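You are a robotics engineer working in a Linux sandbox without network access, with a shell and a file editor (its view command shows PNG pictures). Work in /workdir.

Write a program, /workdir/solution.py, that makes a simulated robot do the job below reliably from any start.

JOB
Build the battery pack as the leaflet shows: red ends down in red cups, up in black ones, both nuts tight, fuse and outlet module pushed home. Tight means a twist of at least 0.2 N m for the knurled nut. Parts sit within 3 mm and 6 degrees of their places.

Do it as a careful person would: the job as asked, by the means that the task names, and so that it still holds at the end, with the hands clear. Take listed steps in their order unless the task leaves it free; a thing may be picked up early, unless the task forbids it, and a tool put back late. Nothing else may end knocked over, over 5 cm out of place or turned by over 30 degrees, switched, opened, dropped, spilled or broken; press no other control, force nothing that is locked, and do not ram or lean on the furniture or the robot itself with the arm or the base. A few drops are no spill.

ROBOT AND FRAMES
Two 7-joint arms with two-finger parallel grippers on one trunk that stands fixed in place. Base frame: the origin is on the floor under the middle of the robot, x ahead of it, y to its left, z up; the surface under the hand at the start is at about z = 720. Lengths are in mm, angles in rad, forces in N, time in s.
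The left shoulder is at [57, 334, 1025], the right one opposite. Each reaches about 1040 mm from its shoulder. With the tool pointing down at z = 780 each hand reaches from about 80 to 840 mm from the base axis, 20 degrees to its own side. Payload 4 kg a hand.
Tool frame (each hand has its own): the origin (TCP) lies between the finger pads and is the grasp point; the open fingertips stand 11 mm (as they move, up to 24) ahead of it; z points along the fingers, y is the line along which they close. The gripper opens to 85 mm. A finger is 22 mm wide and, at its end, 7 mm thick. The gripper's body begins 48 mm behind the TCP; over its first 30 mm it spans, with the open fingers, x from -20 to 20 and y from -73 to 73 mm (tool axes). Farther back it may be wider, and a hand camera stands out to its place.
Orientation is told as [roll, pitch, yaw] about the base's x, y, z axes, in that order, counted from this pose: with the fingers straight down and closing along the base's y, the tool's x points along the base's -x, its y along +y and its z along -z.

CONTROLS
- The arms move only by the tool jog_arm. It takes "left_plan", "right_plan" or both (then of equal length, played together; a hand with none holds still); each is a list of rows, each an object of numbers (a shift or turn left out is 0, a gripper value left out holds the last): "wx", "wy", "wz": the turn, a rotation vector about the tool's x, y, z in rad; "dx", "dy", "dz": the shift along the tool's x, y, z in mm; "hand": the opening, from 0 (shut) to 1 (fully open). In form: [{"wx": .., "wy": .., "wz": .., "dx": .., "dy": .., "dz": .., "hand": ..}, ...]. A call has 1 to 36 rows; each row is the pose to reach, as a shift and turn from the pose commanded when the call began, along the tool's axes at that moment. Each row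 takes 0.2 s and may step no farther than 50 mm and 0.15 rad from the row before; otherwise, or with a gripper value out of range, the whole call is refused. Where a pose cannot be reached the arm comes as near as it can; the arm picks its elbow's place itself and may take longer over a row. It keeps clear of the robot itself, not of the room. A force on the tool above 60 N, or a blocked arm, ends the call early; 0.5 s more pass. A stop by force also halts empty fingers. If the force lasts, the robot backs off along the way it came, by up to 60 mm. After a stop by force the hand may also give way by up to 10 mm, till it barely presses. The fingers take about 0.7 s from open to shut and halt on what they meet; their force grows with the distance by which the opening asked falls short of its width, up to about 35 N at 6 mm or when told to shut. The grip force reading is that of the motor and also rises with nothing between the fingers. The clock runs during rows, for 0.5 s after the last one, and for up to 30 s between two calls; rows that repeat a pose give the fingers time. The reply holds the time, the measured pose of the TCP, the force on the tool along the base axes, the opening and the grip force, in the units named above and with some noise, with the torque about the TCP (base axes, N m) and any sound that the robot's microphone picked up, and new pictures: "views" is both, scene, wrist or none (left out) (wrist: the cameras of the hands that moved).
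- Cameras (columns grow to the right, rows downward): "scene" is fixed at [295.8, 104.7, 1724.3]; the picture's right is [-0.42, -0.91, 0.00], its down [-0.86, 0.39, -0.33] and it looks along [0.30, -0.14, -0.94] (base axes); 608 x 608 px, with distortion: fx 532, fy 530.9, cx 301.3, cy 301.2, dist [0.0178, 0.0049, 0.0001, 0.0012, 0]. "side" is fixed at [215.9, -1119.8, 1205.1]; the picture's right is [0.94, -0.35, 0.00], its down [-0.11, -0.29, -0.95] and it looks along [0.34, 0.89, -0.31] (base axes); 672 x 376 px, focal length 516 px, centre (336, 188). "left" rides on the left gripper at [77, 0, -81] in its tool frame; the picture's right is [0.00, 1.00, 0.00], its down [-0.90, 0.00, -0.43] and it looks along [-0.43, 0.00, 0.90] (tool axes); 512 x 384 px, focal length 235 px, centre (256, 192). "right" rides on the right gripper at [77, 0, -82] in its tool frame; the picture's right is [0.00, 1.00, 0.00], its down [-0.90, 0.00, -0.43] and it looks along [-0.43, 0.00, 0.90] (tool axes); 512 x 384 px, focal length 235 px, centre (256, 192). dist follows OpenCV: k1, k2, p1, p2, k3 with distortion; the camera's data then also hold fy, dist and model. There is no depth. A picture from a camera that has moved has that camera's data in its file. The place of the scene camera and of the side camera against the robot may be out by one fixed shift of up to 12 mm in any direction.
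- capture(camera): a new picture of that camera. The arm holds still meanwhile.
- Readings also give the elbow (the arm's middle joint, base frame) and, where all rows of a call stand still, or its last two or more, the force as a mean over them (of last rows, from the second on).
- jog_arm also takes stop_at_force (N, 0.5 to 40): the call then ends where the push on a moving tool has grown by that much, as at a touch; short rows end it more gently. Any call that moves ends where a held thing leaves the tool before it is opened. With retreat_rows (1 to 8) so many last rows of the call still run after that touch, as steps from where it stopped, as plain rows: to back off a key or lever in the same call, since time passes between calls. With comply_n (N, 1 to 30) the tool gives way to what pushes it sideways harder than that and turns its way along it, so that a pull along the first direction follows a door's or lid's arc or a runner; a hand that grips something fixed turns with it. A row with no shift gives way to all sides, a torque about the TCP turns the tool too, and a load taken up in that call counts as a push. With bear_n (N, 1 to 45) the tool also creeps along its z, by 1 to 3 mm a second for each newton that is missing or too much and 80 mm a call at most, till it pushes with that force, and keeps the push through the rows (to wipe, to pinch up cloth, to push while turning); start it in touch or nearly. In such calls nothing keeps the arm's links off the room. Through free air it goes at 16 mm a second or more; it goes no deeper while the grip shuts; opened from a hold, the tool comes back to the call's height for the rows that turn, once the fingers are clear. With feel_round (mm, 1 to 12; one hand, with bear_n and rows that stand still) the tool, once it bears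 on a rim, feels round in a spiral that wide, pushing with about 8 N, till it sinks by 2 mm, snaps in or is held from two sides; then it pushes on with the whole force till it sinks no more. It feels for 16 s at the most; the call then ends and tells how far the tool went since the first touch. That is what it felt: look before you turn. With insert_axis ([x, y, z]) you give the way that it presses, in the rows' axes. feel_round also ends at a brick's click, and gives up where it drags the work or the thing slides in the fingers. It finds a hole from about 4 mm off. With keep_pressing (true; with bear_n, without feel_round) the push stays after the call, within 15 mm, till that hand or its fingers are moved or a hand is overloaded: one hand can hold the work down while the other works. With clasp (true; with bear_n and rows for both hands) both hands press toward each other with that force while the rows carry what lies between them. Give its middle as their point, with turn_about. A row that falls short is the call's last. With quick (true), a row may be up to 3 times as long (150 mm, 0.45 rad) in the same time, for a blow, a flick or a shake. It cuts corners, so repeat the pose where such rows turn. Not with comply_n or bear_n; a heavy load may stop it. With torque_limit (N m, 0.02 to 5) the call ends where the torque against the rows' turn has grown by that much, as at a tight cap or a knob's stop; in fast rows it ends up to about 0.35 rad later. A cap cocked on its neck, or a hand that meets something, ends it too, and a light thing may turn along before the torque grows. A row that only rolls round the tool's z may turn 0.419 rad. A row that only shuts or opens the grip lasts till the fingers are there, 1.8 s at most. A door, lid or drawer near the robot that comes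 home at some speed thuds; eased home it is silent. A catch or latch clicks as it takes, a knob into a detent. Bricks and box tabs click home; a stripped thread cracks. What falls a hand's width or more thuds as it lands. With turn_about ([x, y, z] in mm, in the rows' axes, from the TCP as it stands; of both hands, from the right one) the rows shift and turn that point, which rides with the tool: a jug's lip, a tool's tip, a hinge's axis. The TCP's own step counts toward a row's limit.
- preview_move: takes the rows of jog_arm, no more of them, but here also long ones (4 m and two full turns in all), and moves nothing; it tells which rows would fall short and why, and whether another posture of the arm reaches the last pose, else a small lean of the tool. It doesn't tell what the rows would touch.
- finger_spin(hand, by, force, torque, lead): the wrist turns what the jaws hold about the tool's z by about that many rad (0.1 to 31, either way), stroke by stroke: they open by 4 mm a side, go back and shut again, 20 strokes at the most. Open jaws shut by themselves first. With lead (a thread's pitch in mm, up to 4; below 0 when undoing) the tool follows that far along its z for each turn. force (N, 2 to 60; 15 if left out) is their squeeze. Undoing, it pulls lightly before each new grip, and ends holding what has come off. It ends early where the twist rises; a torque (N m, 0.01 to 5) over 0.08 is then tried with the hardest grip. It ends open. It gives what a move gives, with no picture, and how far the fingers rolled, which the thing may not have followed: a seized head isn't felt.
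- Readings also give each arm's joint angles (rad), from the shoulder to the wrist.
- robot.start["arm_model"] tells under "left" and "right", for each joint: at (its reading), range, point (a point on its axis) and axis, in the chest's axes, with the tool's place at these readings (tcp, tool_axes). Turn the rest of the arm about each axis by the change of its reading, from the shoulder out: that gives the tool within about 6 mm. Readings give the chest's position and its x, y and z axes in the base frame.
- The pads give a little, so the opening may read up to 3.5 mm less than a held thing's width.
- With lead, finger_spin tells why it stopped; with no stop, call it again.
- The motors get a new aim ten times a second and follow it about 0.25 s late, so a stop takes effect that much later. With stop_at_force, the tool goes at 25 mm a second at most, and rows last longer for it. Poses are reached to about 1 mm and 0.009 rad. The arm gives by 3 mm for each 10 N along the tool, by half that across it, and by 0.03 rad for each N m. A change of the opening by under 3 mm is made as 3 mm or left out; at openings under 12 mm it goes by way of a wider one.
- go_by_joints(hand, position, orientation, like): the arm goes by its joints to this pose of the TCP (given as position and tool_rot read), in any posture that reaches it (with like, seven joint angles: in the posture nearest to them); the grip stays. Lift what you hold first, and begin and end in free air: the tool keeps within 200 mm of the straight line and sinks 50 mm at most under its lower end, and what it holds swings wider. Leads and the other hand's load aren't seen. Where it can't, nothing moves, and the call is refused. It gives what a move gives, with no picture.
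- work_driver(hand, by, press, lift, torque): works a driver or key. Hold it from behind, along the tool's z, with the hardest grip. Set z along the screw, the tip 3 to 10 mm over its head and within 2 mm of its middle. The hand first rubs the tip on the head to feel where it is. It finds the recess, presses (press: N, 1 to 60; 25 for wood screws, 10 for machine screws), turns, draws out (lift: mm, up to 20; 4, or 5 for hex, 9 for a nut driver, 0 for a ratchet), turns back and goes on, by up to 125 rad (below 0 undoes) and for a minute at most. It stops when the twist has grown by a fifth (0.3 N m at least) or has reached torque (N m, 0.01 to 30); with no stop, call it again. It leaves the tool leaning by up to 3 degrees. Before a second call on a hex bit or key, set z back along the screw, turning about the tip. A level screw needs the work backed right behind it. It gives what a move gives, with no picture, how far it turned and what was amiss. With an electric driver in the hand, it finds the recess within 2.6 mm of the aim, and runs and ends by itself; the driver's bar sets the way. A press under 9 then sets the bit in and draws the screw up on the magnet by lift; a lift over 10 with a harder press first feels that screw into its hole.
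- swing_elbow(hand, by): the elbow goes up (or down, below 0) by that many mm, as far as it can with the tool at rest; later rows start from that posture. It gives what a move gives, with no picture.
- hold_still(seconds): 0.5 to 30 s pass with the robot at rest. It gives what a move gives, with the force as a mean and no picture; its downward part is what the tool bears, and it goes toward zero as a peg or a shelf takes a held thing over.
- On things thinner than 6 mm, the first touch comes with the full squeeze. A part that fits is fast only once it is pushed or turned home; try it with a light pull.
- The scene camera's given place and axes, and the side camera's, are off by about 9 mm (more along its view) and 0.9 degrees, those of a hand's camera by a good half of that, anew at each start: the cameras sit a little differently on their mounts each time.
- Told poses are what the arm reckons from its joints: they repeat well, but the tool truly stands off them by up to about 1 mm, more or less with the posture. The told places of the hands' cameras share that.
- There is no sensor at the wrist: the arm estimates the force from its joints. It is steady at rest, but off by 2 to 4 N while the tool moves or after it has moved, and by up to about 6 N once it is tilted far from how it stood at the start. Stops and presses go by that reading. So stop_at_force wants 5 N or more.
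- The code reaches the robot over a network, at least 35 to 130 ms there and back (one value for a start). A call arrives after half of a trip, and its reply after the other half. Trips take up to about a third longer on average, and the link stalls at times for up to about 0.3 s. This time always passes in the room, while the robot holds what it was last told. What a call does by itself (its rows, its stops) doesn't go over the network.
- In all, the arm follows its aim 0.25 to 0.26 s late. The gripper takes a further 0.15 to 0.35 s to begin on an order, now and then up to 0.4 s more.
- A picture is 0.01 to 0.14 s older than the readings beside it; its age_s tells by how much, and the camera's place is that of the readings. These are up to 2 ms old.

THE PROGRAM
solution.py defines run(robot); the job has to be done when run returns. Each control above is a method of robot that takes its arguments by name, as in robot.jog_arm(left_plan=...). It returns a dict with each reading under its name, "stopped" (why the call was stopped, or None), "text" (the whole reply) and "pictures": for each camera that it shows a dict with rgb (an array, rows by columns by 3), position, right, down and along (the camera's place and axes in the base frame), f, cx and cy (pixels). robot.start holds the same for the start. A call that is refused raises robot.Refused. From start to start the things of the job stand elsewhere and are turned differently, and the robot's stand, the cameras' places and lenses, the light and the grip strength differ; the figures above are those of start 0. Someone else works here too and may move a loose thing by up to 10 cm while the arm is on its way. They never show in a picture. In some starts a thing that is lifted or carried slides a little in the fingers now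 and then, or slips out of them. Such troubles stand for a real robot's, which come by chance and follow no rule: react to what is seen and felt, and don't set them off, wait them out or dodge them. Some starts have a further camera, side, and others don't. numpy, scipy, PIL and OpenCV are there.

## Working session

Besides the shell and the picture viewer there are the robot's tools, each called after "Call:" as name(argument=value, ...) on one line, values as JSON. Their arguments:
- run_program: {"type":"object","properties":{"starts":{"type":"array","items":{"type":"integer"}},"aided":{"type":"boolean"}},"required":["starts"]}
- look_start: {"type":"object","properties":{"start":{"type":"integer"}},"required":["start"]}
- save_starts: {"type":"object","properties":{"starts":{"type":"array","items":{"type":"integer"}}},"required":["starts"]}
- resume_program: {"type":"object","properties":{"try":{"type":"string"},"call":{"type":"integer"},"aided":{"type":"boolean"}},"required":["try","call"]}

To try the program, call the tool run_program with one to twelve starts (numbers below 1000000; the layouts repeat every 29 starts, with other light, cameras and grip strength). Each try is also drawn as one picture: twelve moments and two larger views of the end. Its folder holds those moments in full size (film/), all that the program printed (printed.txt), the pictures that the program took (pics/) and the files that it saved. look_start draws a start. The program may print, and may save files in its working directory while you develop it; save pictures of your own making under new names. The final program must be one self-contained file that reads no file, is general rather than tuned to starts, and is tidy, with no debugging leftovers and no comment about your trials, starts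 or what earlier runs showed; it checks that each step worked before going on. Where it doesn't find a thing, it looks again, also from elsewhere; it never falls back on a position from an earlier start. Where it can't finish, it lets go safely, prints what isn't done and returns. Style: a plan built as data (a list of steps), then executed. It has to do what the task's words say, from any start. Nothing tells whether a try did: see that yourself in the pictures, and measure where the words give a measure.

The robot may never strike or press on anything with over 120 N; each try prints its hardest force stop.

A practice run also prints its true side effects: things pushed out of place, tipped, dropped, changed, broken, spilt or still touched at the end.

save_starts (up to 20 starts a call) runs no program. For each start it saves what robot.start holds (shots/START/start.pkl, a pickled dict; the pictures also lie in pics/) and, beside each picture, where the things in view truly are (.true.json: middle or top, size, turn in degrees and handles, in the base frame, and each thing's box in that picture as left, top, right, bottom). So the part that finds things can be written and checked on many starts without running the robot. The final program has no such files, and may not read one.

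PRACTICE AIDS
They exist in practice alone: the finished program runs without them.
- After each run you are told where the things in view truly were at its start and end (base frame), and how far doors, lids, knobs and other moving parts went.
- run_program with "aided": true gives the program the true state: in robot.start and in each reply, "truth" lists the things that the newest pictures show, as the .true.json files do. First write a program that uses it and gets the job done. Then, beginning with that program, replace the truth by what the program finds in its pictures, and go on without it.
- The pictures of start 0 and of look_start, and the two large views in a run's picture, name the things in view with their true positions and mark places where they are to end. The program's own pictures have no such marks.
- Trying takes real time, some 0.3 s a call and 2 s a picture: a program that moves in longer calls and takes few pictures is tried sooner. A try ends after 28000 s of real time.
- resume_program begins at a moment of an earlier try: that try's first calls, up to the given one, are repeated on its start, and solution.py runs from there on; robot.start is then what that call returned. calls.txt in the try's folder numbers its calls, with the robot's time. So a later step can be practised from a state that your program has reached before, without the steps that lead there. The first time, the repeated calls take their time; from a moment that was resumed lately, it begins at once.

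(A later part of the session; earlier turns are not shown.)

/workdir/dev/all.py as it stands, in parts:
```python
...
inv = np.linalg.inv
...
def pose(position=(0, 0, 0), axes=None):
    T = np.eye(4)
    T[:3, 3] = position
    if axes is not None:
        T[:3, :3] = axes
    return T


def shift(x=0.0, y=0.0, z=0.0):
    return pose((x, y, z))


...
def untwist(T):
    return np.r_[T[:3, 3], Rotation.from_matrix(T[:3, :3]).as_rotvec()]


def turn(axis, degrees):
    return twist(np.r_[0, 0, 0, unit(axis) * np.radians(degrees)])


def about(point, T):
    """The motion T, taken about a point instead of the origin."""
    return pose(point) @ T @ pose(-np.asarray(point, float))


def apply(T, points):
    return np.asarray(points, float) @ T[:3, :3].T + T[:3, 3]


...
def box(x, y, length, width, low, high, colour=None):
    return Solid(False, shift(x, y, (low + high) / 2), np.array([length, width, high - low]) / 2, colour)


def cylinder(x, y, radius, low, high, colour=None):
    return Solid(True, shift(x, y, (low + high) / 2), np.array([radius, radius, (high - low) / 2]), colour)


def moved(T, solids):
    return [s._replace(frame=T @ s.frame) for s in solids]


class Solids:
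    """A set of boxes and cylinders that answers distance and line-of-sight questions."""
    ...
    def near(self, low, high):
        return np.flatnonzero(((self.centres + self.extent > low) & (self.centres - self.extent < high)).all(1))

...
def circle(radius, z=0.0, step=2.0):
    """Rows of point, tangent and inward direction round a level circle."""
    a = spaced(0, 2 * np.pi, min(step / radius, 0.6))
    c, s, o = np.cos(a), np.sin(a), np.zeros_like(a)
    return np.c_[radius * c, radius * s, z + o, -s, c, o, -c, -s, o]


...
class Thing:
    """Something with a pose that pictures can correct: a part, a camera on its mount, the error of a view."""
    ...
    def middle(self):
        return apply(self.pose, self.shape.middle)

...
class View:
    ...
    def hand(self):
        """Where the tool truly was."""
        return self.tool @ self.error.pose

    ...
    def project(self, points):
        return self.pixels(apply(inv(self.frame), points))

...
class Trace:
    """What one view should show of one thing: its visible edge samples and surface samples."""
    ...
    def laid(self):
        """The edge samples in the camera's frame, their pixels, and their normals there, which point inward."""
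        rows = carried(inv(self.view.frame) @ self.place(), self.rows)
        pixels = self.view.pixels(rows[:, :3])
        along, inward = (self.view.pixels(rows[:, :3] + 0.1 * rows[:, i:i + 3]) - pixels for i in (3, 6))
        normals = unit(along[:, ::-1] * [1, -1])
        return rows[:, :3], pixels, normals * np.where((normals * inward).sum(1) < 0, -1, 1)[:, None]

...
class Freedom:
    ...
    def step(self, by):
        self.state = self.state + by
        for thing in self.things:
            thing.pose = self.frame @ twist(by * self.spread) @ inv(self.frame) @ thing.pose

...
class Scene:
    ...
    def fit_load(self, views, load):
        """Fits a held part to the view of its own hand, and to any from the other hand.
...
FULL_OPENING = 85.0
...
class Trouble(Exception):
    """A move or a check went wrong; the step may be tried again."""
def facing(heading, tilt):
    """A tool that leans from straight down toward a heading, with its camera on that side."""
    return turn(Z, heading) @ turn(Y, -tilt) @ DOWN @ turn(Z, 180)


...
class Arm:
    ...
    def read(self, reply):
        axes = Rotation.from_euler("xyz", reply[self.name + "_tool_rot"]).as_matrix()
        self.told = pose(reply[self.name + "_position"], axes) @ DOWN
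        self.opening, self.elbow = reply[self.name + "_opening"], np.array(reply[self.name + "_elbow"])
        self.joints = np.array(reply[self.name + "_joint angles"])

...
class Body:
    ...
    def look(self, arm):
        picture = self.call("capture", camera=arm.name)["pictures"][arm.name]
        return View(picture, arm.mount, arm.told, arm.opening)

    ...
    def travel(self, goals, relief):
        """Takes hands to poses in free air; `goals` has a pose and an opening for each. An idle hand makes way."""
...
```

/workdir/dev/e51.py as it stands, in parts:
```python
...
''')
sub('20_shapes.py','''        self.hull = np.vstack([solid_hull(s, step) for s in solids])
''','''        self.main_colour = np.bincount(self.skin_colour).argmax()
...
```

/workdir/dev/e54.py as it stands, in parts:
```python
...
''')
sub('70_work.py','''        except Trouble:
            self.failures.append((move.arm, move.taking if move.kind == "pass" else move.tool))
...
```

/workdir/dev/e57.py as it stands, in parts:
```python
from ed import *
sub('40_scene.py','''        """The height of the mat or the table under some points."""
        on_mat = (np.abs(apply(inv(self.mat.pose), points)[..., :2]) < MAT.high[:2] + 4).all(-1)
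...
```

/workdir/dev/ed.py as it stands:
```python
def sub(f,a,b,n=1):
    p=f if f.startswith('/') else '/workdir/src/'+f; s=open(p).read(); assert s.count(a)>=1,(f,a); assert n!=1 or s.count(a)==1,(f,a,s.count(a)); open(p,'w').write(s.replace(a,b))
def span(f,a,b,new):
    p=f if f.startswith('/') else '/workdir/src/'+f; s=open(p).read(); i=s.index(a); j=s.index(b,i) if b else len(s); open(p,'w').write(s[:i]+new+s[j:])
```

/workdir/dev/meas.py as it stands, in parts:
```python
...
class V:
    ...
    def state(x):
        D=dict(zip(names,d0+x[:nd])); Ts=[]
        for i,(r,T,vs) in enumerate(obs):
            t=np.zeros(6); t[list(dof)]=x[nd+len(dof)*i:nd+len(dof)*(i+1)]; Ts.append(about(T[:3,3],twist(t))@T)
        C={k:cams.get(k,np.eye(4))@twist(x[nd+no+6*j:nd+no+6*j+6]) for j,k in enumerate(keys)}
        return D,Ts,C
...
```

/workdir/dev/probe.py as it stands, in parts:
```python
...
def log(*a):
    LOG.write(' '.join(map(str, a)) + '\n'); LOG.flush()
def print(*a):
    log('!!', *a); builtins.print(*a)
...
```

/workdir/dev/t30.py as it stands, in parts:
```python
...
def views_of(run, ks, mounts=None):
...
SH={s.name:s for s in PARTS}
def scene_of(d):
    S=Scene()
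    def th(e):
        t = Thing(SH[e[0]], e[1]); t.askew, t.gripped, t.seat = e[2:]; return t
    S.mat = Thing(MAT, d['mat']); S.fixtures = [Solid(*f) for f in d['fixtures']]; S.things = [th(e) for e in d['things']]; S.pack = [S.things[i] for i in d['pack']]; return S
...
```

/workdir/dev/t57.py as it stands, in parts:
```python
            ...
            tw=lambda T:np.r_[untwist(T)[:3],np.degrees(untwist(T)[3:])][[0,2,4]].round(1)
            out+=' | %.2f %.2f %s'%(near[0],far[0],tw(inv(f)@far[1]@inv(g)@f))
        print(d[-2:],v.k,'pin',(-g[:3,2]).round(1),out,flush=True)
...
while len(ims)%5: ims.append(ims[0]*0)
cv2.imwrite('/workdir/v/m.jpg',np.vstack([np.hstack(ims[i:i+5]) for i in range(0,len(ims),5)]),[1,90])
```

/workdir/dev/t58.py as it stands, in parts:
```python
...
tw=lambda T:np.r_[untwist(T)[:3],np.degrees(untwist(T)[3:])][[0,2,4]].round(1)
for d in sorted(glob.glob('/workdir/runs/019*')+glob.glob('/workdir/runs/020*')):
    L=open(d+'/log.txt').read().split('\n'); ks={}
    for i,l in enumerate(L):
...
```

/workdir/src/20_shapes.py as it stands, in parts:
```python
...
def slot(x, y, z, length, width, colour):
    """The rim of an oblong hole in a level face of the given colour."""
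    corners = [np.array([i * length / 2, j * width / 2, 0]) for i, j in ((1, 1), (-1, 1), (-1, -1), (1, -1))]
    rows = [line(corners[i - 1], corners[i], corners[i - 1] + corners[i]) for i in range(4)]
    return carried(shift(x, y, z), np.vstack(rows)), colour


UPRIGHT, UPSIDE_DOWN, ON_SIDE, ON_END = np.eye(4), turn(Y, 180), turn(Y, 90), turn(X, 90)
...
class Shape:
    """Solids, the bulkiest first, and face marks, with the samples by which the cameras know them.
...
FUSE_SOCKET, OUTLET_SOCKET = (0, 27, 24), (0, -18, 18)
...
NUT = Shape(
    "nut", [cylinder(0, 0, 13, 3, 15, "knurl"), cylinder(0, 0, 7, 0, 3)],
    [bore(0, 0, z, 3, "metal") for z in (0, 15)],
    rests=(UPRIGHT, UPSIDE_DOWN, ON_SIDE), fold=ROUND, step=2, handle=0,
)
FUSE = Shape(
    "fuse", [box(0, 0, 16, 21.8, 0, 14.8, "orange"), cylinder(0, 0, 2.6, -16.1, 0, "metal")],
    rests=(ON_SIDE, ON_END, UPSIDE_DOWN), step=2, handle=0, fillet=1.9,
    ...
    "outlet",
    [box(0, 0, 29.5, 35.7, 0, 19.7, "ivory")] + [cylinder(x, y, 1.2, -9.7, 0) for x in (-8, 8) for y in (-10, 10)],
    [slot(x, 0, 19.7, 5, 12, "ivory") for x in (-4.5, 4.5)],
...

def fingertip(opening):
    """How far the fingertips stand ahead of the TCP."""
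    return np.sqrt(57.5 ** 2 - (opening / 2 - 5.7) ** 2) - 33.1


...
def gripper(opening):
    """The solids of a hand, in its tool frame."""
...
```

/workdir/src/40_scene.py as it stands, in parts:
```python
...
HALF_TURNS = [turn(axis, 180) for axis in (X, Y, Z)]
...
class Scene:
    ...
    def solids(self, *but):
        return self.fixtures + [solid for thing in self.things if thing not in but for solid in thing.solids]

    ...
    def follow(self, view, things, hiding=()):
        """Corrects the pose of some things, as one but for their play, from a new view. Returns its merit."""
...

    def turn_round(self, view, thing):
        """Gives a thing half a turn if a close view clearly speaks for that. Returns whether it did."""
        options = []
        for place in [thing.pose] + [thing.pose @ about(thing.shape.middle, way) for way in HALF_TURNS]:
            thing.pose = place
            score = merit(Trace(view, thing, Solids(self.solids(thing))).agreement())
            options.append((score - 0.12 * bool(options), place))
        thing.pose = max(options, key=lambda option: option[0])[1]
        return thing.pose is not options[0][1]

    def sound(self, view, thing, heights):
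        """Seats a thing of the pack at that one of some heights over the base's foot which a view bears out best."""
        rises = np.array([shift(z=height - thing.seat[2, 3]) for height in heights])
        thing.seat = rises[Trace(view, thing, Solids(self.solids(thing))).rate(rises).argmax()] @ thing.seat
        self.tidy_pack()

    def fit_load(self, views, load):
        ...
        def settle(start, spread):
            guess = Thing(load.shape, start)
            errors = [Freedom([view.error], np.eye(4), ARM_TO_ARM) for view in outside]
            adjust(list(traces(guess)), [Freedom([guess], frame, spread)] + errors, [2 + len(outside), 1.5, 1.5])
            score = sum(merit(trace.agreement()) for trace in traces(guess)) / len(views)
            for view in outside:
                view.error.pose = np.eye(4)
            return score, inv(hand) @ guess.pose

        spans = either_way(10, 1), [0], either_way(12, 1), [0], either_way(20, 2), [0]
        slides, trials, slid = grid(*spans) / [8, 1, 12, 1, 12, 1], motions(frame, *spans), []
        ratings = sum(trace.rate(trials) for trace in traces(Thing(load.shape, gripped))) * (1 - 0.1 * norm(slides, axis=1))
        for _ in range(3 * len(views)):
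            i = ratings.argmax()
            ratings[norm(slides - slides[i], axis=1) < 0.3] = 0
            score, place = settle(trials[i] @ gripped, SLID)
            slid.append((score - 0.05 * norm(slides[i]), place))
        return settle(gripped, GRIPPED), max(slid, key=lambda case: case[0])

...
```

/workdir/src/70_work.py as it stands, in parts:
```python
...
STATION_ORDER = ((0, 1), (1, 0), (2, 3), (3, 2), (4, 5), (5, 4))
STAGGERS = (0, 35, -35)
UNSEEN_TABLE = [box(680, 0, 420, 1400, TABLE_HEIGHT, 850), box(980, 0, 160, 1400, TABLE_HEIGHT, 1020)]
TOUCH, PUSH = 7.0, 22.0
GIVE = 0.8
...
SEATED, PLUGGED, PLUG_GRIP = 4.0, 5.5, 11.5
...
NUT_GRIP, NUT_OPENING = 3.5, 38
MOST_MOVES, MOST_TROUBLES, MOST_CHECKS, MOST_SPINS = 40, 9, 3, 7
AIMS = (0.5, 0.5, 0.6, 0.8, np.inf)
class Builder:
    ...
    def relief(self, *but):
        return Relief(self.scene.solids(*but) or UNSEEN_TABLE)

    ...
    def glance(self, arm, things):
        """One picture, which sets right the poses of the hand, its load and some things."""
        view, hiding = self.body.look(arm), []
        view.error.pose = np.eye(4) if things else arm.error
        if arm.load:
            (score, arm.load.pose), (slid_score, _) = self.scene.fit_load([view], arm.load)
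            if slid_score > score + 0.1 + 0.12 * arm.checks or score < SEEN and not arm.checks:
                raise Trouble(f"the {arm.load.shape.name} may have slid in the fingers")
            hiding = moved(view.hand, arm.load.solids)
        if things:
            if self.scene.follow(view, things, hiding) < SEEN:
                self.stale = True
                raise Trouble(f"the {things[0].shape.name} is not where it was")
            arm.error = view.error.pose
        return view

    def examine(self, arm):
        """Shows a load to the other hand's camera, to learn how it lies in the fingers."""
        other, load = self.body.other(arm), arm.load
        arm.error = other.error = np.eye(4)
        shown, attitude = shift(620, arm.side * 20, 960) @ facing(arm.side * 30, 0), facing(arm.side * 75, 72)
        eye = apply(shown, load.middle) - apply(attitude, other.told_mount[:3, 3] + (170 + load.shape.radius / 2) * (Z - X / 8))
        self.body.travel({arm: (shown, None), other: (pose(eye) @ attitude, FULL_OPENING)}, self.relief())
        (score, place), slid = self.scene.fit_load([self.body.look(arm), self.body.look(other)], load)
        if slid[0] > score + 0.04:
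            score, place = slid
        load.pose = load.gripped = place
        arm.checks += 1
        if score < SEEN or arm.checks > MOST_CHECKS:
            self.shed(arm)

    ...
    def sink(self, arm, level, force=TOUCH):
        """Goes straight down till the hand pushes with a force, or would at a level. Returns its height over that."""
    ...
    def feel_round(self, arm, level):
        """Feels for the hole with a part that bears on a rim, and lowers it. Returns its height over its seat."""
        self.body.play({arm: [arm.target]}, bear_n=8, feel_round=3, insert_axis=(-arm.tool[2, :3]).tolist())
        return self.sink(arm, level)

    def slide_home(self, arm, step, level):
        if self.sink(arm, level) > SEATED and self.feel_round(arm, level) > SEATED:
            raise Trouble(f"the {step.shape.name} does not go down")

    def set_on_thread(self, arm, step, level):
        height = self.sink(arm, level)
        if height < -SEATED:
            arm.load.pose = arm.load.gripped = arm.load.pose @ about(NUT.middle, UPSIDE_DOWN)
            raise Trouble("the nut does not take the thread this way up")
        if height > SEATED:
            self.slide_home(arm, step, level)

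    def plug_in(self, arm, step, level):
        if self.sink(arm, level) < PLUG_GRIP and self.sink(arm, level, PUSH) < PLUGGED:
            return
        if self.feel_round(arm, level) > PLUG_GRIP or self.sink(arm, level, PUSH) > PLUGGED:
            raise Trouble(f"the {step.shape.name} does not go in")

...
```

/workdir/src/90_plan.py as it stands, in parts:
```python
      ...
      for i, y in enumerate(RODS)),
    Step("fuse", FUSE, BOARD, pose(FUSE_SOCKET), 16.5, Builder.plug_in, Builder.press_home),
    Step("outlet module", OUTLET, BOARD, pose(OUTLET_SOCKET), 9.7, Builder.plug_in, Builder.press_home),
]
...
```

```bash
cd /workdir/dev; cat > t59.py <<'EOF'
from t30 import *
import re,glob,os,lib
name=sys.argv[1]; SH0=SH[name]
tw=lambda T:np.r_[untwist(T)[:3],np.degrees(untwist(T)[3:])][[0,2,4]].round(1)
def make(p):
    L,W,H,r,pr,pl=p
    if name=='fuse': return Shape('fuse',[box(0,0,L,W,0,H,'orange'),cylinder(0,0,pr,-pl,0,'metal')],rests=SH0.rests,step=2,handle=0,fillet=r)
    return Shape('outlet',[box(0,0,L,W,0,H,'ivory')]+[cylinder(x,y,pr,-pl,0) for x in (-8,8) for y in (-10,10)],[slot(x,0,H,5,12,'ivory') for x in (-4.5,4.5)],rests=SH0.rests,handle=0,fillet=r)
shs=[make(p) for p in eval(sys.argv[2])]; ims=[]
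for d in sorted(glob.glob('/workdir/runs/019*')+glob.glob('/workdir/runs/020*')):
    txt=open(d+'/log.txt').read()
    for m in re.finditer(r'v(\d+) EXAM %s'%name,txt):
        k=int(m[1]); V=views_of(d,{k,k+1}); S=scene_of(V[0].state); out=''
        a=V[0].state['arms'][0 if np.allclose(V[0].state['arms'][0]['told'],V[0].tool) else 1]
        for sh in shs:
            t=Thing(sh); t.gripped=g=a['load'][3]@pose(shs[0].body.centres[0]-sh.body.centres[0]); near,far=S.fit_load(V,t); f=shift(z=fingertip(V[0].opening)-8)
            out+=' | %.2f %.2f %s'%(near[0],far[0],tw(inv(f)@far[1]@inv(g)@f))
        print(d[-2:],k,'pin',(-g[:3,2]).round(1),out,flush=True)
        t.pose=V[0].hand@far[1]; v=V[1]; tr=Trace(v,t,Solids(moved(V[0].hand,gripper(V[0].opening)[:11]))); c=v.project(t.middle[None])[0].round().astype(int); x0,y0=c-30
        im=cv2.resize(v.rgb[y0:y0+60,x0:x0+60],None,fx=4,fy=4,interpolation=cv2.INTER_CUBIC)
        for q in (tr.laid()[1]-[x0,y0]+.5)*4-.5: cv2.circle(im,tuple(q.round().astype(int).tolist()),1,(0,255,255),-1)
        cv2.putText(im,d[-2:]+'/%d'%k,(4,20),0,.6,(255,255,0),2); ims.append(im[...,::-1])
while len(ims)%6: ims.append(ims[0]*0)
cv2.imwrite('/workdir/v/m.jpg',np.vstack([np.hstack(ims[i:i+6]) for i in range(0,len(ims),6)]),[1,90])
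EOF
timeout 570 python t59.py fuse "[(15.2,21.2,14,0,2.5,16.5),(16,21.8,14.8,1.9,2.6,16.1)]"
```

```text
62 122 pin [ 0.7 -0.   0.7]  | 0.63 0.63 [ 0.5 -0.8 -0.4] | 0.64 0.65 [ 0.3 -0.8  0.2]
63 136 pin [ 0.4 -0.  -0.9]  | 0.26 0.54 [-1.   3.9 -0.9] | 0.27 0.54 [-0.9  4.   0.2]
63 142 pin [-0. -0.  1.]  | 0.52 0.70 [ 0.6  1.4 -1.5] | 0.67 0.73 [ 0.7  1.3 -1.1]
64 141 pin [-0.9 -0.   0.5]  | 0.37 0.52 [-1.4 -1.4  4.1] | 0.41 0.49 [-1.4 -1.7  5.4]
64 144 pin [-0.8  0.   0.6]  | 0.57 0.59 [ 0.2  0.1 -1.4] | 0.59 0.61 [ 0.4  0.1 -2. ]
66 158 pin [-0.7 -0.   0.7]  | 0.59 0.63 [-1.   0.1 -0.4] | 0.56 0.63 [-1.2  0.   1.5]
68 141 pin [-0.5 -0.  -0.9]  | 0.25 0.49 [ 3.3 -0.6  1.2] | 0.27 0.50 [ 3.5 -0.6  0.8]
69 136 pin [-0.7 -0.   0.7]  | 0.53 0.59 [-2.4  1.1  2.8] | 0.50 0.50 [-2.4  1.1  1. ]
70 128 pin [-1. -0. -0.]  | 0.48 0.48 [ 0.2 -0.7 -3.5] | 0.49 0.48 [ 0.2 -0.9 -2.1]
70 134 pin [-0.5  0.   0.9]  | 0.66 0.76 [ 0.8  0.7 -3.3] | 0.58 0.70 [ 0.2  1.2 -2.5]
71 185 pin [-0.7 -0.   0.7]  | 0.62 0.70 [-1.7  0.6  4.2] | 0.60 0.64 [-1.4  0.1  1.4]
71 188 pin [-0.7  0.   0.8]  | 0.62 0.68 [-0.2  2.1 -1.1] | 0.58 0.62 [ 0.1  1.9 -2.8]
72 132 pin [-1.  0.  0.]  | 0.50 0.54 [ 0.2 -0.5  5.1] | 0.54 0.55 [ 0.3 -0.9 -0.3]
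72 138 pin [-0.5 -0.   0.9]  | 0.71 0.76 [ 1.4 -0.7 -3.5] | 0.64 0.69 [ 1.5 -0.7 -2.8]
74 132 pin [0.7 0.  0.7]  | 0.51 0.59 [-0.3 -0.3  4.1] | 0.53 0.55 [-0.5 -0.5  3.9]
74 135 pin [ 0.8 -0.   0.7]  | 0.28 0.56 [-0.1  3.1  0.6] | 0.35 0.56 [ 0.3  2.3 -2.4]
74 139 pin [ 0.8 -0.   0.6]  | 0.51 0.53 [-0.4 -0.1  1.1] | 0.47 0.52 [-0.1 -0.2 -5. ]
74 143 pin [ 0.8 -0.   0.6]  | 0.34 0.42 [-0.2 -0.7 -2.7] | 0.39 0.43 [-0.6 -0.6 -1.7]
77 147 pin [ 1.  0. -0.]  | 0.52 0.52 [-0.  -1.1 -5.1] | 0.52 0.54 [ 0.2 -1.5 -4.3]
77 156 pin [-0.9  0.   0.5]  | 0.48 0.62 [-0.1 -2.6  2.8] | 0.50 0.62 [-0.1 -2.6  2.8]
88 143 pin [-0.7 -0.   0.7]  | 0.65 0.64 [-1.   0.5 -0.1] | 0.64 0.63 [-1.2  0.5  1.1]
89 175 pin [-1. -0.  0.]  | 0.23 0.45 [ 0.1  3.8 -3.8] | 0.23 0.45 [ 0.1  3.7 -3.2]
89 181 pin [-0.4  0.   0.9]  | 0.38 0.56 [ 0.   2.2 -9.5] | 0.42 0.57 [ 0.3  2.  -3.5]
89 184 pin [-0.5  0.   0.9]  | 0.59 0.60 [-0.2  0.1  0.3] | 0.51 0.53 [-0.1  0.   5. ]
89 190 pin [-0.5  0.   0.9]  | 0.43 0.60 [-0.4 -1.1  8.5] | 0.42 0.57 [-0.2 -1.   8.1]
89 194 pin [-0.4  0.   0.9]  | 0.55 0.60 [ 0.4 -1.   1. ] | 0.53 0.55 [ 0.5 -1.   1.3]
```

View /workdir/v/m.jpg

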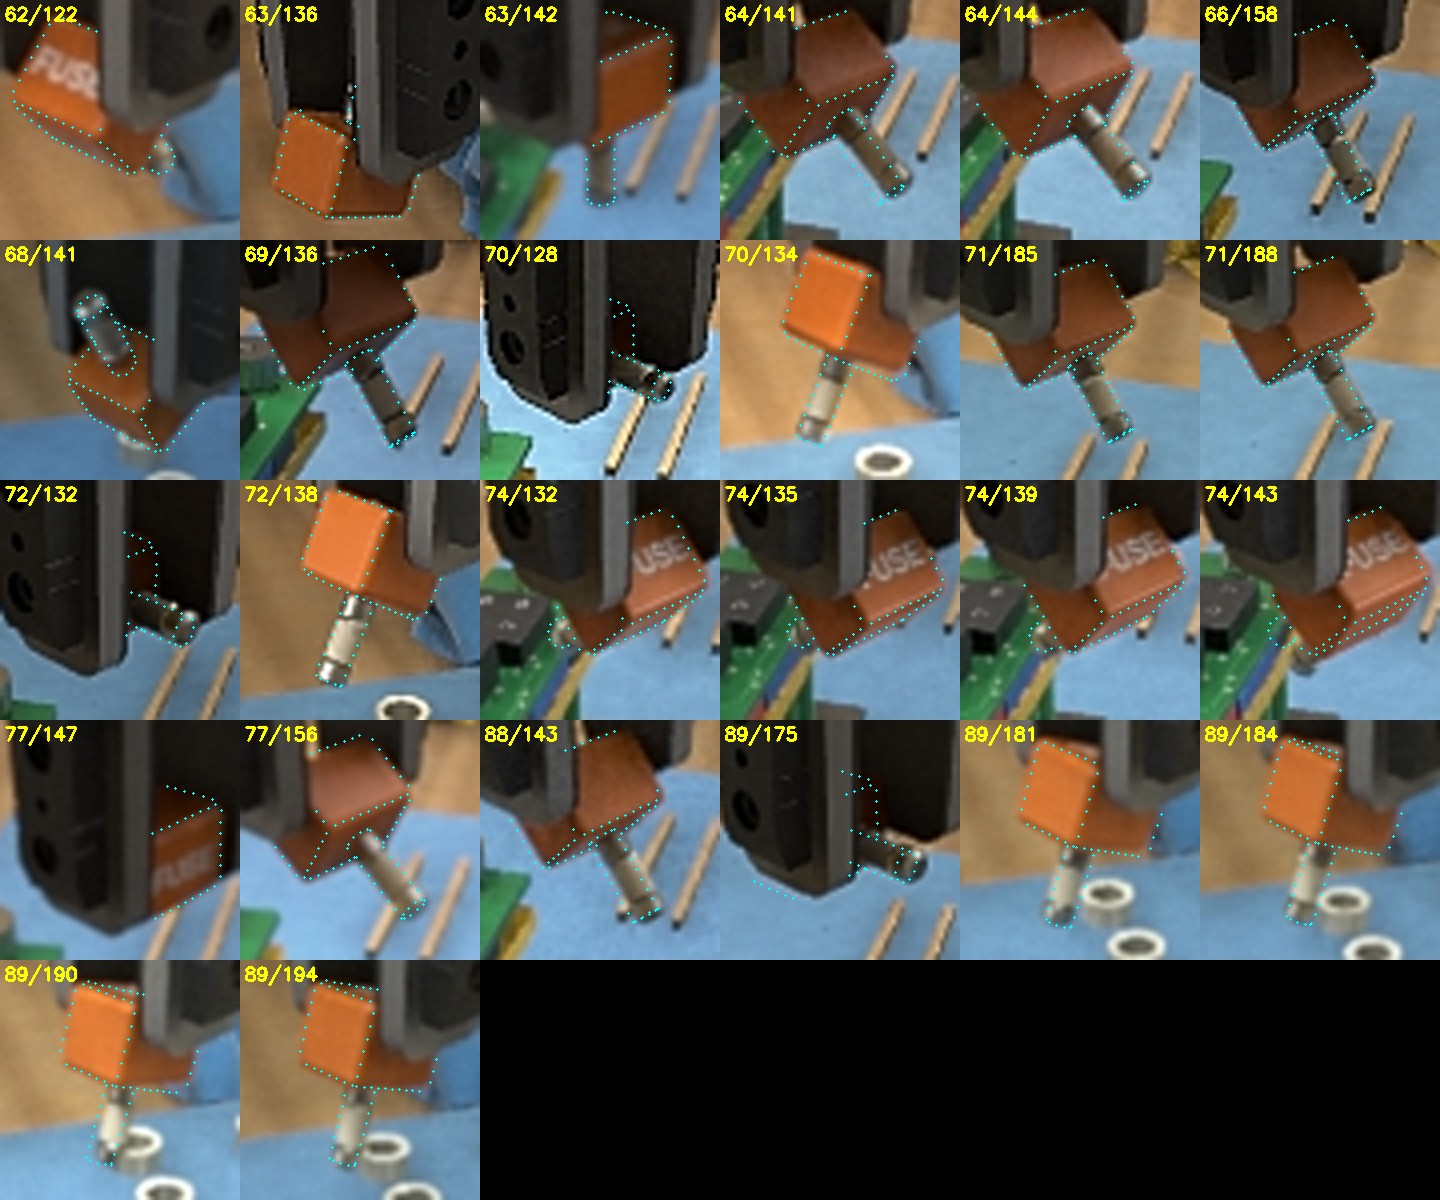

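```bash
cd /workdir/dev; timeout 500 python t57.py outlet "[(30,36.2,21.2,1.9,1.2,8.7),(30,36,21,1.5,1.2,9)]"; for r in ../runs/019*; do sed -n '/STEP outlet/,$p' $r/log.txt | grep "sink h" | tail -4 | awk '{printf "%s ", $3}'; echo -n " | "; sed -n '/STEP fuse/,/STEP outlet/p' $r/log.txt | grep "sink h" | tail -4 | awk '{printf "%s ", $3}'; echo; done; cat mock.py | head -50; cat t33.py
```

```text
61 160 pin [-0.  0.  1.]  | 0.35 0.73 [0.5 3.3 3.3] | 0.34 0.76 [0.6 3.2 2.4] | 0.34 0.75 [0.5 3.4 2.4]
62 130 pin [-0. -0.  1.]  | 0.53 0.66 [ 1.  -0.6  3.3] | 0.60 0.69 [ 1.1 -0.6  2.4] | 0.59 0.68 [ 1.  -0.5  2.4]
63 163 pin [-0. -0.  1.]  | 0.66 0.67 [-1.   0.7 -0.9] | 0.66 0.68 [-0.6  0.3 -1.7] | 0.66 0.69 [-0.8  0.5 -1.7]
64 156 pin [ 0. -0.  1.]  | 0.60 0.70 [ 0.5 -0.4  3.2] | 0.68 0.73 [ 0.6 -0.3  2.2] | 0.66 0.73 [ 0.6 -0.3  2.4]
65 176 pin [-0.1 -0.   1. ]  | 0.65 0.70 [ 0.2 -0.9  5.3] | 0.70 0.71 [-0.1  0.  -0.2] | 0.70 0.70 [-0.1 -0.5  4.2]
66 167 pin [0. 0. 1.]  | 0.25 0.64 [1.1 6.1 6.2] | 0.24 0.67 [1.  6.4 4.4] | 0.25 0.66 [1.  6.4 4.7]
67 139 pin [0. 0. 1.]  | 0.66 0.67 [ 0.9 -0.7  0.8] | 0.67 0.72 [ 1.2 -1.   0.2] | 0.67 0.70 [ 1.1 -0.8  0. ]
68 153 pin [-0.1 -0.   1. ]  | 0.60 0.65 [ 1.2 -1.1  5.6] | 0.64 0.66 [ 1.2 -0.9  4.6] | 0.64 0.66 [ 1.2 -0.9  4.6]
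69 144 pin [0. 0. 1.]  | 0.57 0.62 [ 0.9 -0.4  1.6] | 0.65 0.66 [ 1.1 -0.5  1. ] | 0.64 0.66 [ 1.  -0.4  1. ]
70 142 pin [ 0. -0.  1.]  | 0.66 0.70 [ 0.3 -0.2  1. ] | 0.74 0.75 [ 0.6 -0.4  0.7] | 0.73 0.74 [ 0.5 -0.3  0.6]
71 196 pin [0.4 0.  0.9]  | 0.57 0.58 [ 1.5 -1.6  0.7] | 0.64 0.67 [ 1.5 -1.3  0.7] | 0.63 0.66 [ 1.6 -1.4  0.7]
72 147 pin [ 0. -0.  1.]  | 0.70 0.73 [ 1.6 -1.4  5. ] | 0.68 0.73 [ 1.5 -1.2  4.1] | 0.68 0.74 [ 1.4 -1.1  4. ]
73 136 pin [-0.1  0.   1. ]  | 0.69 0.68 [ 0.3 -0.1  0.9] | 0.73 0.73 [ 0.7 -0.3  0.1] | 0.72 0.72 [ 0.6 -0.2  0.1]
74 164 pin [0. 0. 1.]  | 0.61 0.70 [ 0.5 -0.6  4.6] | 0.64 0.73 [ 0.5 -0.5  4.1] | 0.63 0.72 [ 0.5 -0.5  4.1]
75 149 pin [-0.  0.  1.]  | 0.68 0.74 [ 0.8 -1.8  4.4] | 0.67 0.75 [ 0.7 -1.5  3.4] | 0.68 0.75 [ 0.6 -1.5  3.4]
76 144 pin [ 0. -0.  1.]  | 0.60 0.69 [ 0.9 -1.3  4.7] | 0.65 0.69 [ 1.1 -1.3  4.1] | 0.64 0.71 [ 0.6 -0.8  3.5]
77 165 pin [-0. -0.  1.]  | 0.57 0.68 [ 1.  -1.8  4.1] | 0.66 0.71 [ 0.8 -1.2  1.2] | 0.65 0.70 [ 0.7 -1.   1.3]
78 140 pin [-0. -0.  1.]  | 0.63 0.72 [ 2.1 -2.   5. ] | 0.71 0.75 [ 1.6 -0.9  1.2] | 0.71 0.74 [ 1.4 -0.6  1. ]
87 139 pin [-0.1  0.   1. ]  | 0.67 0.73 [ 0.5 -0.5  3.9] | 0.68 0.74 [ 0.8 -0.8  3.1] | 0.68 0.74 [ 0.7 -0.7  3.1]
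89 221 pin [-0.5 -0.   0.9]  | 0.78 0.84 [-1.2  1.8 -0.7] | 0.73 0.78 [-0.8  1.6 -2.2] | 0.72 0.81 [-0.9  1.6 -1.9]
8.7 1.1 1.6 1.4  | 7.1 -0.0 1.4 1.3 
5.8 0.0 2.2 2.0  | 6.6 -0.1 1.6 1.7 
7.7 1.0 1.7 1.6  | 7.4 1.1 1.5 1.2 
4.1 1.6 1.8 1.7  | 9.6 0.7 1.8 1.6 
7.6 0.8 1.7 1.6  | 7.3 0.1 2.1 1.9 
8.1 0.6 2.0 1.9  | 11.0 0.8 1.1 1.1 
7.6 1.0 1.8 1.8  | 5.6 0.2 1.3 1.2 
8.5 1.6 2.1 1.7  | 5.9 -0.2 2.3 2.4 
7.8 0.9 1.8 1.7  | 8.0 0.6 1.7 1.7 
8.0 1.3 2.0 1.8  | 5.7 0.7 1.5 1.4 
from lib import *
SH={s.name:s for s in PARTS}
def scene_of(s):
    S=Scene(); V,M=load('006_start%d'%s); S.take_in(V); return S
import os
def cached(s):
    f='S%d.pkl'%s
    if not os.path.exists(f):
        S=scene_of(s); pickle.dump((S.mat.pose,S.fixtures,[(t.shape.name,t.pose,t.askew) for t in S.things]),open(f,'wb'))
    m,fx,th=pickle.load(open(f,'rb')); S=Scene(); S.mat=Thing(MAT,m); S.fixtures=fx
    for n,p,a in th: t=Thing(SH[n],p); t.askew=a; S.things.append(t)
    S.pack=[S.one(BASE)]; return S
class R: pass
def mock(s,S,verbose=False,only=None):
    r=R(); r.start=pickle.load(open(f'/workdir/shots/{s}/start.pkl','rb')); body=Body(r); out=[]; tt=0; n=0
    for step in PLAN:
        if only and not any(o in step.name for o in only):
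            t=next(t for t in S.things if t.shape is step.shape and t not in S.pack); t.pose=S.one(step.host).pose@step.offset; S.pack.append(t); continue
        seq=''
        for k in range(8):
            seat=S.one(step.host).pose@step.offset
            t0=time.time(); mv=Router(body,S,step,seat,[]).next_move([t for t in S.things if t.shape is step.shape and t not in S.pack]); dt=time.time()-t0; tt+=dt; n+=1
            if mv is NO_MOVE: seq+=' FAIL'; break
            a=mv.arm; tilt=angle(mv.tool[:3,2],-Z)
            seq+=' %s%s'%(a.name[0].upper(),{'fetch':'f','hand_over':'>','park':'p','deliver':'s','push':'!'}[mv.kind])+('%.0f'%tilt if tilt>1 and mv.kind!='hand_over' else '')+('(%.1f)'%mv.cost if k==0 else '')+('[%.0fs]'%dt if dt>4 else '')
            if verbose: print(step.name,mv.kind,a.name,mv.tool[:3,3].round(),mv.tool[:3,2],mv.width,'%.2f %.1fs'%(mv.cost,dt))
            if mv.kind=='fetch': t=mv.thing; S.things.remove(t); t.pose=squared(t.shape,inv(mv.tool)@t.pose,mv.width); a.load=t; a.width=mv.width
            elif mv.kind=='hand_over': b=body.other(a); t=a.load; a.load=None; t.pose=inv(mv.taking)@t.pose; b.load=t; b.width=mv.width
            else:
                t=a.load; a.load=None; t.pose=mv.tool@t.pose; S.things.append(t)
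                if mv.kind=='deliver': S.pack.append(t); t.pose=seat; break
        if 'FAIL' in seq or k==7:
            t=next((a.load for a in body.arms if a.load),None) or next(t for t in S.things if t.shape is step.shape and t not in S.pack)
            seq+=' at %s'%t.pose[:3].round(2).tolist()
            for a in body.arms: a.load=None
            t.pose=seat; S.pack.append(t)
            if t not in S.things: S.things.append(t)
        out.append(step.name[:6]+':'+seq)
    print(s,'base y %.0f'%S.one(BASE).middle[1],'moves',n,'time %.0f'%tt,' | '.join(out),flush=True)
if __name__=='__main__':
    for s in eval(sys.argv[1]): mock(s,cached(s),'v' in sys.argv,[a for a in sys.argv[2:] if a!='v'])
from t30 import *
def check(s,S):
    T=truth(s%29); bad=[]
    for t in T:
        d=min(norm(th.middle[:2]-t['centre'][:2]) for th in S.things)
        if d>4 and not any(w in t['name'] for w in ('mat','leaflet','stand')): bad.append((t['name'],np.round(t['centre']).tolist(),round(d)))
    return bad
def run_of(s):
    import os
    for r in sorted(glob.glob('/workdir/runs/*_start%d'%s))[::-1]:
        if os.path.exists(r+'/views.pkl') and r.split('/')[-1][:3] not in ('011','012','014') and int(r.split('/')[-1][:3])>=13: return r.split('/')[-1]
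if __name__=='__main__':
  for s in eval(sys.argv[1]):
    V=views_of(run_of(s),range(1,13)) if s>=0 else load('006_start%d'%(-s%100))[0]; t=time.process_time(); S=Scene(); L=abs(s)%100%29 if s<0 else s%29
    S.take_in(V,[])
    t=time.process_time()-t
    sc={}
    for th in S.things: a=agreement(traces_of(th,V,Solids(S.solids(th)),4)); sc.setdefault(th.shape.name,[]).append((merit(a),*a))
    print(s,'cpu %.0f'%t,[x.name for x in S.missing(PARTS)],check(L,S),' '.join('%s %.2f'%(k[:4],min(v)[0])+('(%.2f,%.2f)'%min(v)[1:] if min(v)[0]<.56 else '') for k,v in sorted(sc.items())),flush=True)
    if not S.missing(PARTS): pickle.dump((S.mat.pose,S.fixtures,[(t.shape.name,t.pose,t.askew) for t in S.things]),open('S%d.pkl'%L,'wb'))
```

```bash
cd /workdir/dev; python - <<'EOF'
from ed import *
sub('20_shapes.py','''box(0, 0, 16, 21.8, 0, 14.8, "orange"), cylinder(0, 0, 2.6, -16.1, 0, "metal")''','''box(0, 0, 16, 21.8, 0, 15, "orange"), cylinder(0, 0, 2.6, -16, 0, "metal")''')
span('20_shapes.py','''    [box(0, 0, 29.5, 35.7''',''')


def fingertip''','''    [box(0, 0, 30, 36, 0, 21, "ivory")] + [cylinder(x, y, 1.2, -9, 0) for x in (-8, 8) for y in (-10, 10)],
    [slot(x, 0, 21, 5, 12, "ivory") for x in (-4.5, 4.5)],
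    rests=(UPRIGHT, UPSIDE_DOWN, ON_SIDE, ON_END), handle=0, fillet=1.9,
''')
sub('90_plan.py','pose(FUSE_SOCKET), 16.5,','pose(FUSE_SOCKET), 16.2,')
sub('90_plan.py','pose(OUTLET_SOCKET), 9.7,','pose(OUTLET_SOCKET), 9.2,')
span('40_scene.py','    def turn_round(','    def sound(','''    def turn_round(self, view, thing):
        """Gives a thing half a turn if a close view clearly speaks for that. Returns whether it did."""
        options, error = [], view.error.pose
        for place in [thing.pose] + [thing.pose @ about(thing.shape.middle, way) for way in HALF_TURNS]:
            thing.pose, view.error.pose = place, error
            evidence = (self.follow(view, [thing]) - 0.3) * len(Trace(view, thing, Solids(self.solids(thing))).rows)
            options.append((evidence, thing.pose) if options else (evidence + 0.15 * abs(evidence) + 2, place))
        thing.pose, view.error.pose = max(options, key=lambda option: option[0])[1], error
        return thing.pose is not options[0][1]

''')
span('70_work.py','    def examine(','        if slid[0] > score','''    def examine(self, arm):
        """Shows a load to the other hand's camera in two attitudes, to learn how it lies in the fingers."""
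        other, load, shots = self.body.other(arm), arm.load, []
        arm.error = other.error = np.eye(4)
        point, attitude = np.array([620, arm.side * 20, 950]), facing(arm.side * 75, 72)
        eye = point - apply(attitude, other.told_mount[:3, 3] + (170 + load.shape.radius / 2) * (Z - X / 8))
        for heading, lean in SHOWINGS:
            shown = pose(point) @ turn(X, -arm.side * lean) @ facing(arm.side * heading, 0) @ pose(-load.middle)
            self.body.travel({arm: (shown, None), other: (pose(eye) @ attitude, FULL_OPENING)}, self.relief())
            shots.append((arm.told, self.body.look(other)))
        for told, view in shots:
            view.tool = arm.told @ inv(told) @ view.tool
        (score, place), slid = self.scene.fit_load([self.body.look(arm)] + [view for _, view in shots], load)
''')
sub('70_work.py','''STAGGERS = (0, 35, -35)
''','''STAGGERS = (0, 35, -35)
SHOWINGS = ((-35, 25), (30, 0))
''')
sub('70_work.py','slid_score > score + 0.1 + 0.12 * arm.checks','slid_score > score + 0.12 + 0.1 * arm.checks')
sub('70_work.py','MOST_SPINS = 40, 9, 3, 7','MOST_SPINS = 60, 15, 3, 7')
span('70_work.py','    def set_on_thread(','    def plug_in(','''    def set_on_thread(self, arm, step, level):
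        if self.slide_home(arm, step, level) < -SEATED:
            arm.load.pose = arm.load.gripped = arm.load.pose @ about(NUT.middle, UPSIDE_DOWN)
            raise Trouble("the nut does not take the thread this way up")

''')
span('70_work.py','    def slide_home(','    def set_on_thread(','''    def slide_home(self, arm, step, level):
        height = self.sink(arm, level)
        if height > SEATED:
            height = self.feel_round(arm, level)
        if height > SEATED:
            raise Trouble(f"the {step.shape.name} does not go down")
        return height

''')
sub('40_scene.py','[2 + len(outside), 1.5, 1.5]','[3 if outside else 2, 1.5, 1.5]')
sub('40_scene.py','for _ in range(3 * len(views)):','for _ in range(6 if outside else 3):')
EOF
sed -n 60,175p ../src/35_search.py
```

```text
            seen = np.flatnonzero(sample(depth, pixels, cv2.INTER_NEAREST) > np.abs(local[:, 2]))
            local, (column, row) = local[seen], pixels[seen].round().astype(int).T
            weight, old = np.minimum(300 ** 2 / np.einsum("ij,ij->i", local, local), 1.5), explained[row, column]
            weights[seen] += weight * (1 - 0.6 * old)
            agrees = view.colours.reshape(len(COLOURS), -1)[np.ix_(colours, row * view.size[0] + column)]
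            total[:, seen] += weight * (1 - 0.9 * old) * agrees
        return total / weights

    def at(self, points, colours):
        """The agreement with some colours at some points, from 0 to 1."""
        cells = ((points - self.low) * np.float32(1 / self.step) + 0.5).astype(np.int32).clip(0, self.size - 1)
        return self.values[colours, cells @ [self.size[1:].prod(), self.size[2], 1]] / np.float32(255)

    def lookup(self, seeds, offsets, colours):
        """Mean agreement with the colours at some offsets from each of the seed points."""
        return np.concatenate([self.at(some[:, None] + offsets, colours).mean(1) for some in batches(seeds, 5000)])

    def guesses(self, shape, places, floor=None):
        """Likely poses of a shape, in groups for up to so many places. `floor` gives the height under points."""
        main, stride = shape.main_colour, 2 if shape.radius > 60 else 1
        coloured = np.flatnonzero(ndimage.maximum_filter(self.values[main].reshape(self.size), 3) > 0.3 * 255)
        coloured = coloured[(np.array(np.unravel_index(coloured, self.size))[:2] % stride == 0).all(0)]
        found = []
        for rest in shape.rests:
            lying = shape.resting(rest, 0, 0, 0, 0)
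            skin = carried(lying, shape.skin)
            core = np.random.default_rng(0).permutation(np.flatnonzero(skin[:, 5] > -0.5))[:int(30 + shape.radius)]
            anchor, colours = skin[core, :3].mean(0), shape.skin_colour[core]
            inner = skin[core, :3] - 1.5 * skin[core, 3:] - anchor
            outer = halo(apply(lying, shape.hull), 1.5 + 1.5 * self.step, anchor[2]) - anchor
            points = self.points(coloured)
            if floor:
                rises = floor(points) + anchor[2] - points[:, 2]
                points = (points + np.outer(rises, Z))[np.abs(rises) <= self.step / 2]
            for yaw in shape.yaws(rest, np.clip(np.degrees(stride * self.step / shape.radius), 1.5, 15)):
                spin = turn(Z, yaw)
                best = np.argsort(-self.lookup(points, apply(spin, inner[:14]), colours[:14]))[:50 * places]
                scores = (self.lookup(points[best], apply(spin, inner), colours)
                          - 0.7 * self.lookup(points[best], apply(spin, outer), main))
                start = spin @ pose(-anchor) @ lying
                found += [(score, point, start) for score, point in zip(scores, points[best]) if score > 0.1]
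        return distinct(shape, found, places)

    def rate(self, shape, middles, axes):
        """How well each pose of a shape has its colours on its upper side, and lacks the main one round about."""
        skin, outward = (np.einsum("nij,mj->nmi", axes, rows, optimize=True)
                         for rows in (shape.skin[shape.probes, :3] - shape.middle, shape.skin[shape.probes, 3:]))
        skin += middles[:, None]
        upper, sideways = outward[..., 2] > -0.5, np.abs(outward[..., 2]) < 0.7
        inner = self.at(skin - 1.5 * outward, shape.skin_colour[shape.probes]) * upper
        outer = self.at(skin + (1.5 + 1.5 * self.step) * outward, shape.main_colour) * sideways
        return inner.sum(1) / (upper.sum(1) + 1) - 0.7 * outer.sum(1) / (sideways.sum(1) + 1)

    def tumbled(self, shape, places):
        """Likely poses of a shape in any attitude, in groups as before: the best of many at random, each made better."""
        rng, seeds = np.random.default_rng(0), np.flatnonzero(self.values[shape.main_colour] > 0.35 * 255)
        if not len(seeds):
            return []
        rests = np.array(shape.rests)[rng.integers(len(shape.rests), size=TUMBLES), :3, :3]
        spins = Rotation.from_rotvec(np.outer(rng.uniform(0, 2 * np.pi, TUMBLES), Z)).as_matrix()
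        tips = Rotation.from_rotvec(rng.normal(size=(TUMBLES, 3)) * rng.uniform(0, 0.7, (TUMBLES, 1))).as_matrix()
        axes, anchors = tips @ spins @ rests, rng.choice(shape.skin[shape.skin_colour == shape.main_colour], TUMBLES)
        anchors = np.einsum("nij,nj->ni", axes, anchors[:, :3] - 1.5 * anchors[:, 3:] - shape.middle)
        middles = self.points(rng.choice(seeds, TUMBLES)) - anchors
        best = np.argsort(-np.concatenate([self.rate(shape, middles[i], axes[i]) for i in batches(np.arange(TUMBLES), 5000)]))
        kinds = np.c_[middles[best] // max(12, shape.radius / 3), (2 * axes[best, 2]).round()]
        best = best[np.sort(np.unique(kinds, axis=0, return_index=True)[1])[:300]]
        middles, axes, scores = middles[best], axes[best], np.zeros(len(best))
        for scale in np.geomspace(6, 1, 120):
            shifts, turns = scale * rng.normal(size=(2, len(best), 3)) * (rng.random((2, len(best), 1)) < 0.7)
            trials = middles + shifts, Rotation.from_rotvec(turns / shape.radius).as_matrix() @ axes
            new = self.rate(shape, *trials)
            better = new > scores
            middles[better], axes[better], scores[better] = trials[0][better], trials[1][better], new[better]
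        found = [(score, middle, pose(axes=attitude) @ pose(-shape.middle))
                 for score, middle, attitude in zip(scores, middles, axes) if score > 0.1]
        turns = [pose(axes=axes) for axes in Rotation.random(40, rng).as_matrix() if shape.radius < 30]
        return [group[:8] + [group[0] @ about(shape.middle, way) for way in turns] for group in distinct(shape, found, places)]


def halo(points, margin, height):
    """Points round the outline that some points have from above, `margin` outside it."""
    rays = circle(1, 0, 2 * np.pi / 24)[:, :3]
    outline = np.vstack([points[(points @ ray).argmax()] + margin * ray for ray in rays])
    outline = np.vstack([outline, outline[:1]])
    run = np.r_[0, np.cumsum(norm(np.diff(outline[:, :2], axis=0), axis=1))]
    at = spaced(0, run[-1], run[-1] / 32)
    return np.c_[np.interp(at, run, outline[:, 0]), np.interp(at, run, outline[:, 1]), 0 * at + height]


def mismatch(shape, A, B):
    """The angle between two orientations of a shape, leaving out the turns that its symmetry hides."""
    if shape.fold == ROUND:
        return angle(A[:3, 2], B[:3, 2])
    relative = A[:3, :3].T @ B[:3, :3]
    trace = max(np.trace(relative), relative[2, 2] - relative[0, 0] - relative[1, 1] if shape.fold == 2 else -1)
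    return float(np.degrees(np.arccos(np.clip((trace - 1) / 2, -1, 1))))


def distinct(shape, found, places, ways=4):
    """Sorts scored guesses into places, and keeps for each the best few turns of each way of lying."""
    groups, apart = [], max(14.0, 0.6 * np.sort(shape.high - shape.low)[1])
    for score, point, start in sorted(found, key=lambda guess: -guess[0])[:8000]:
        group = next((g for g in groups if abs(g[1][0] - point[0]) < apart and abs(g[1][1] - point[1]) < apart), None)
        if group is None and len(groups) < places:
            groups.append((score, point, [pose(point) @ start]))
        elif group and score > 0.5 * group[0]:
            alike = [other for other in group[2] if other[2, :3] @ start[2, :3] > 0.9]
            if len(alike) < ways and all(mismatch(shape, start, other) > 35 for other in alike):
                group[2].append(pose(point) @ start)
    return [poses for _, _, poses in groups]
```

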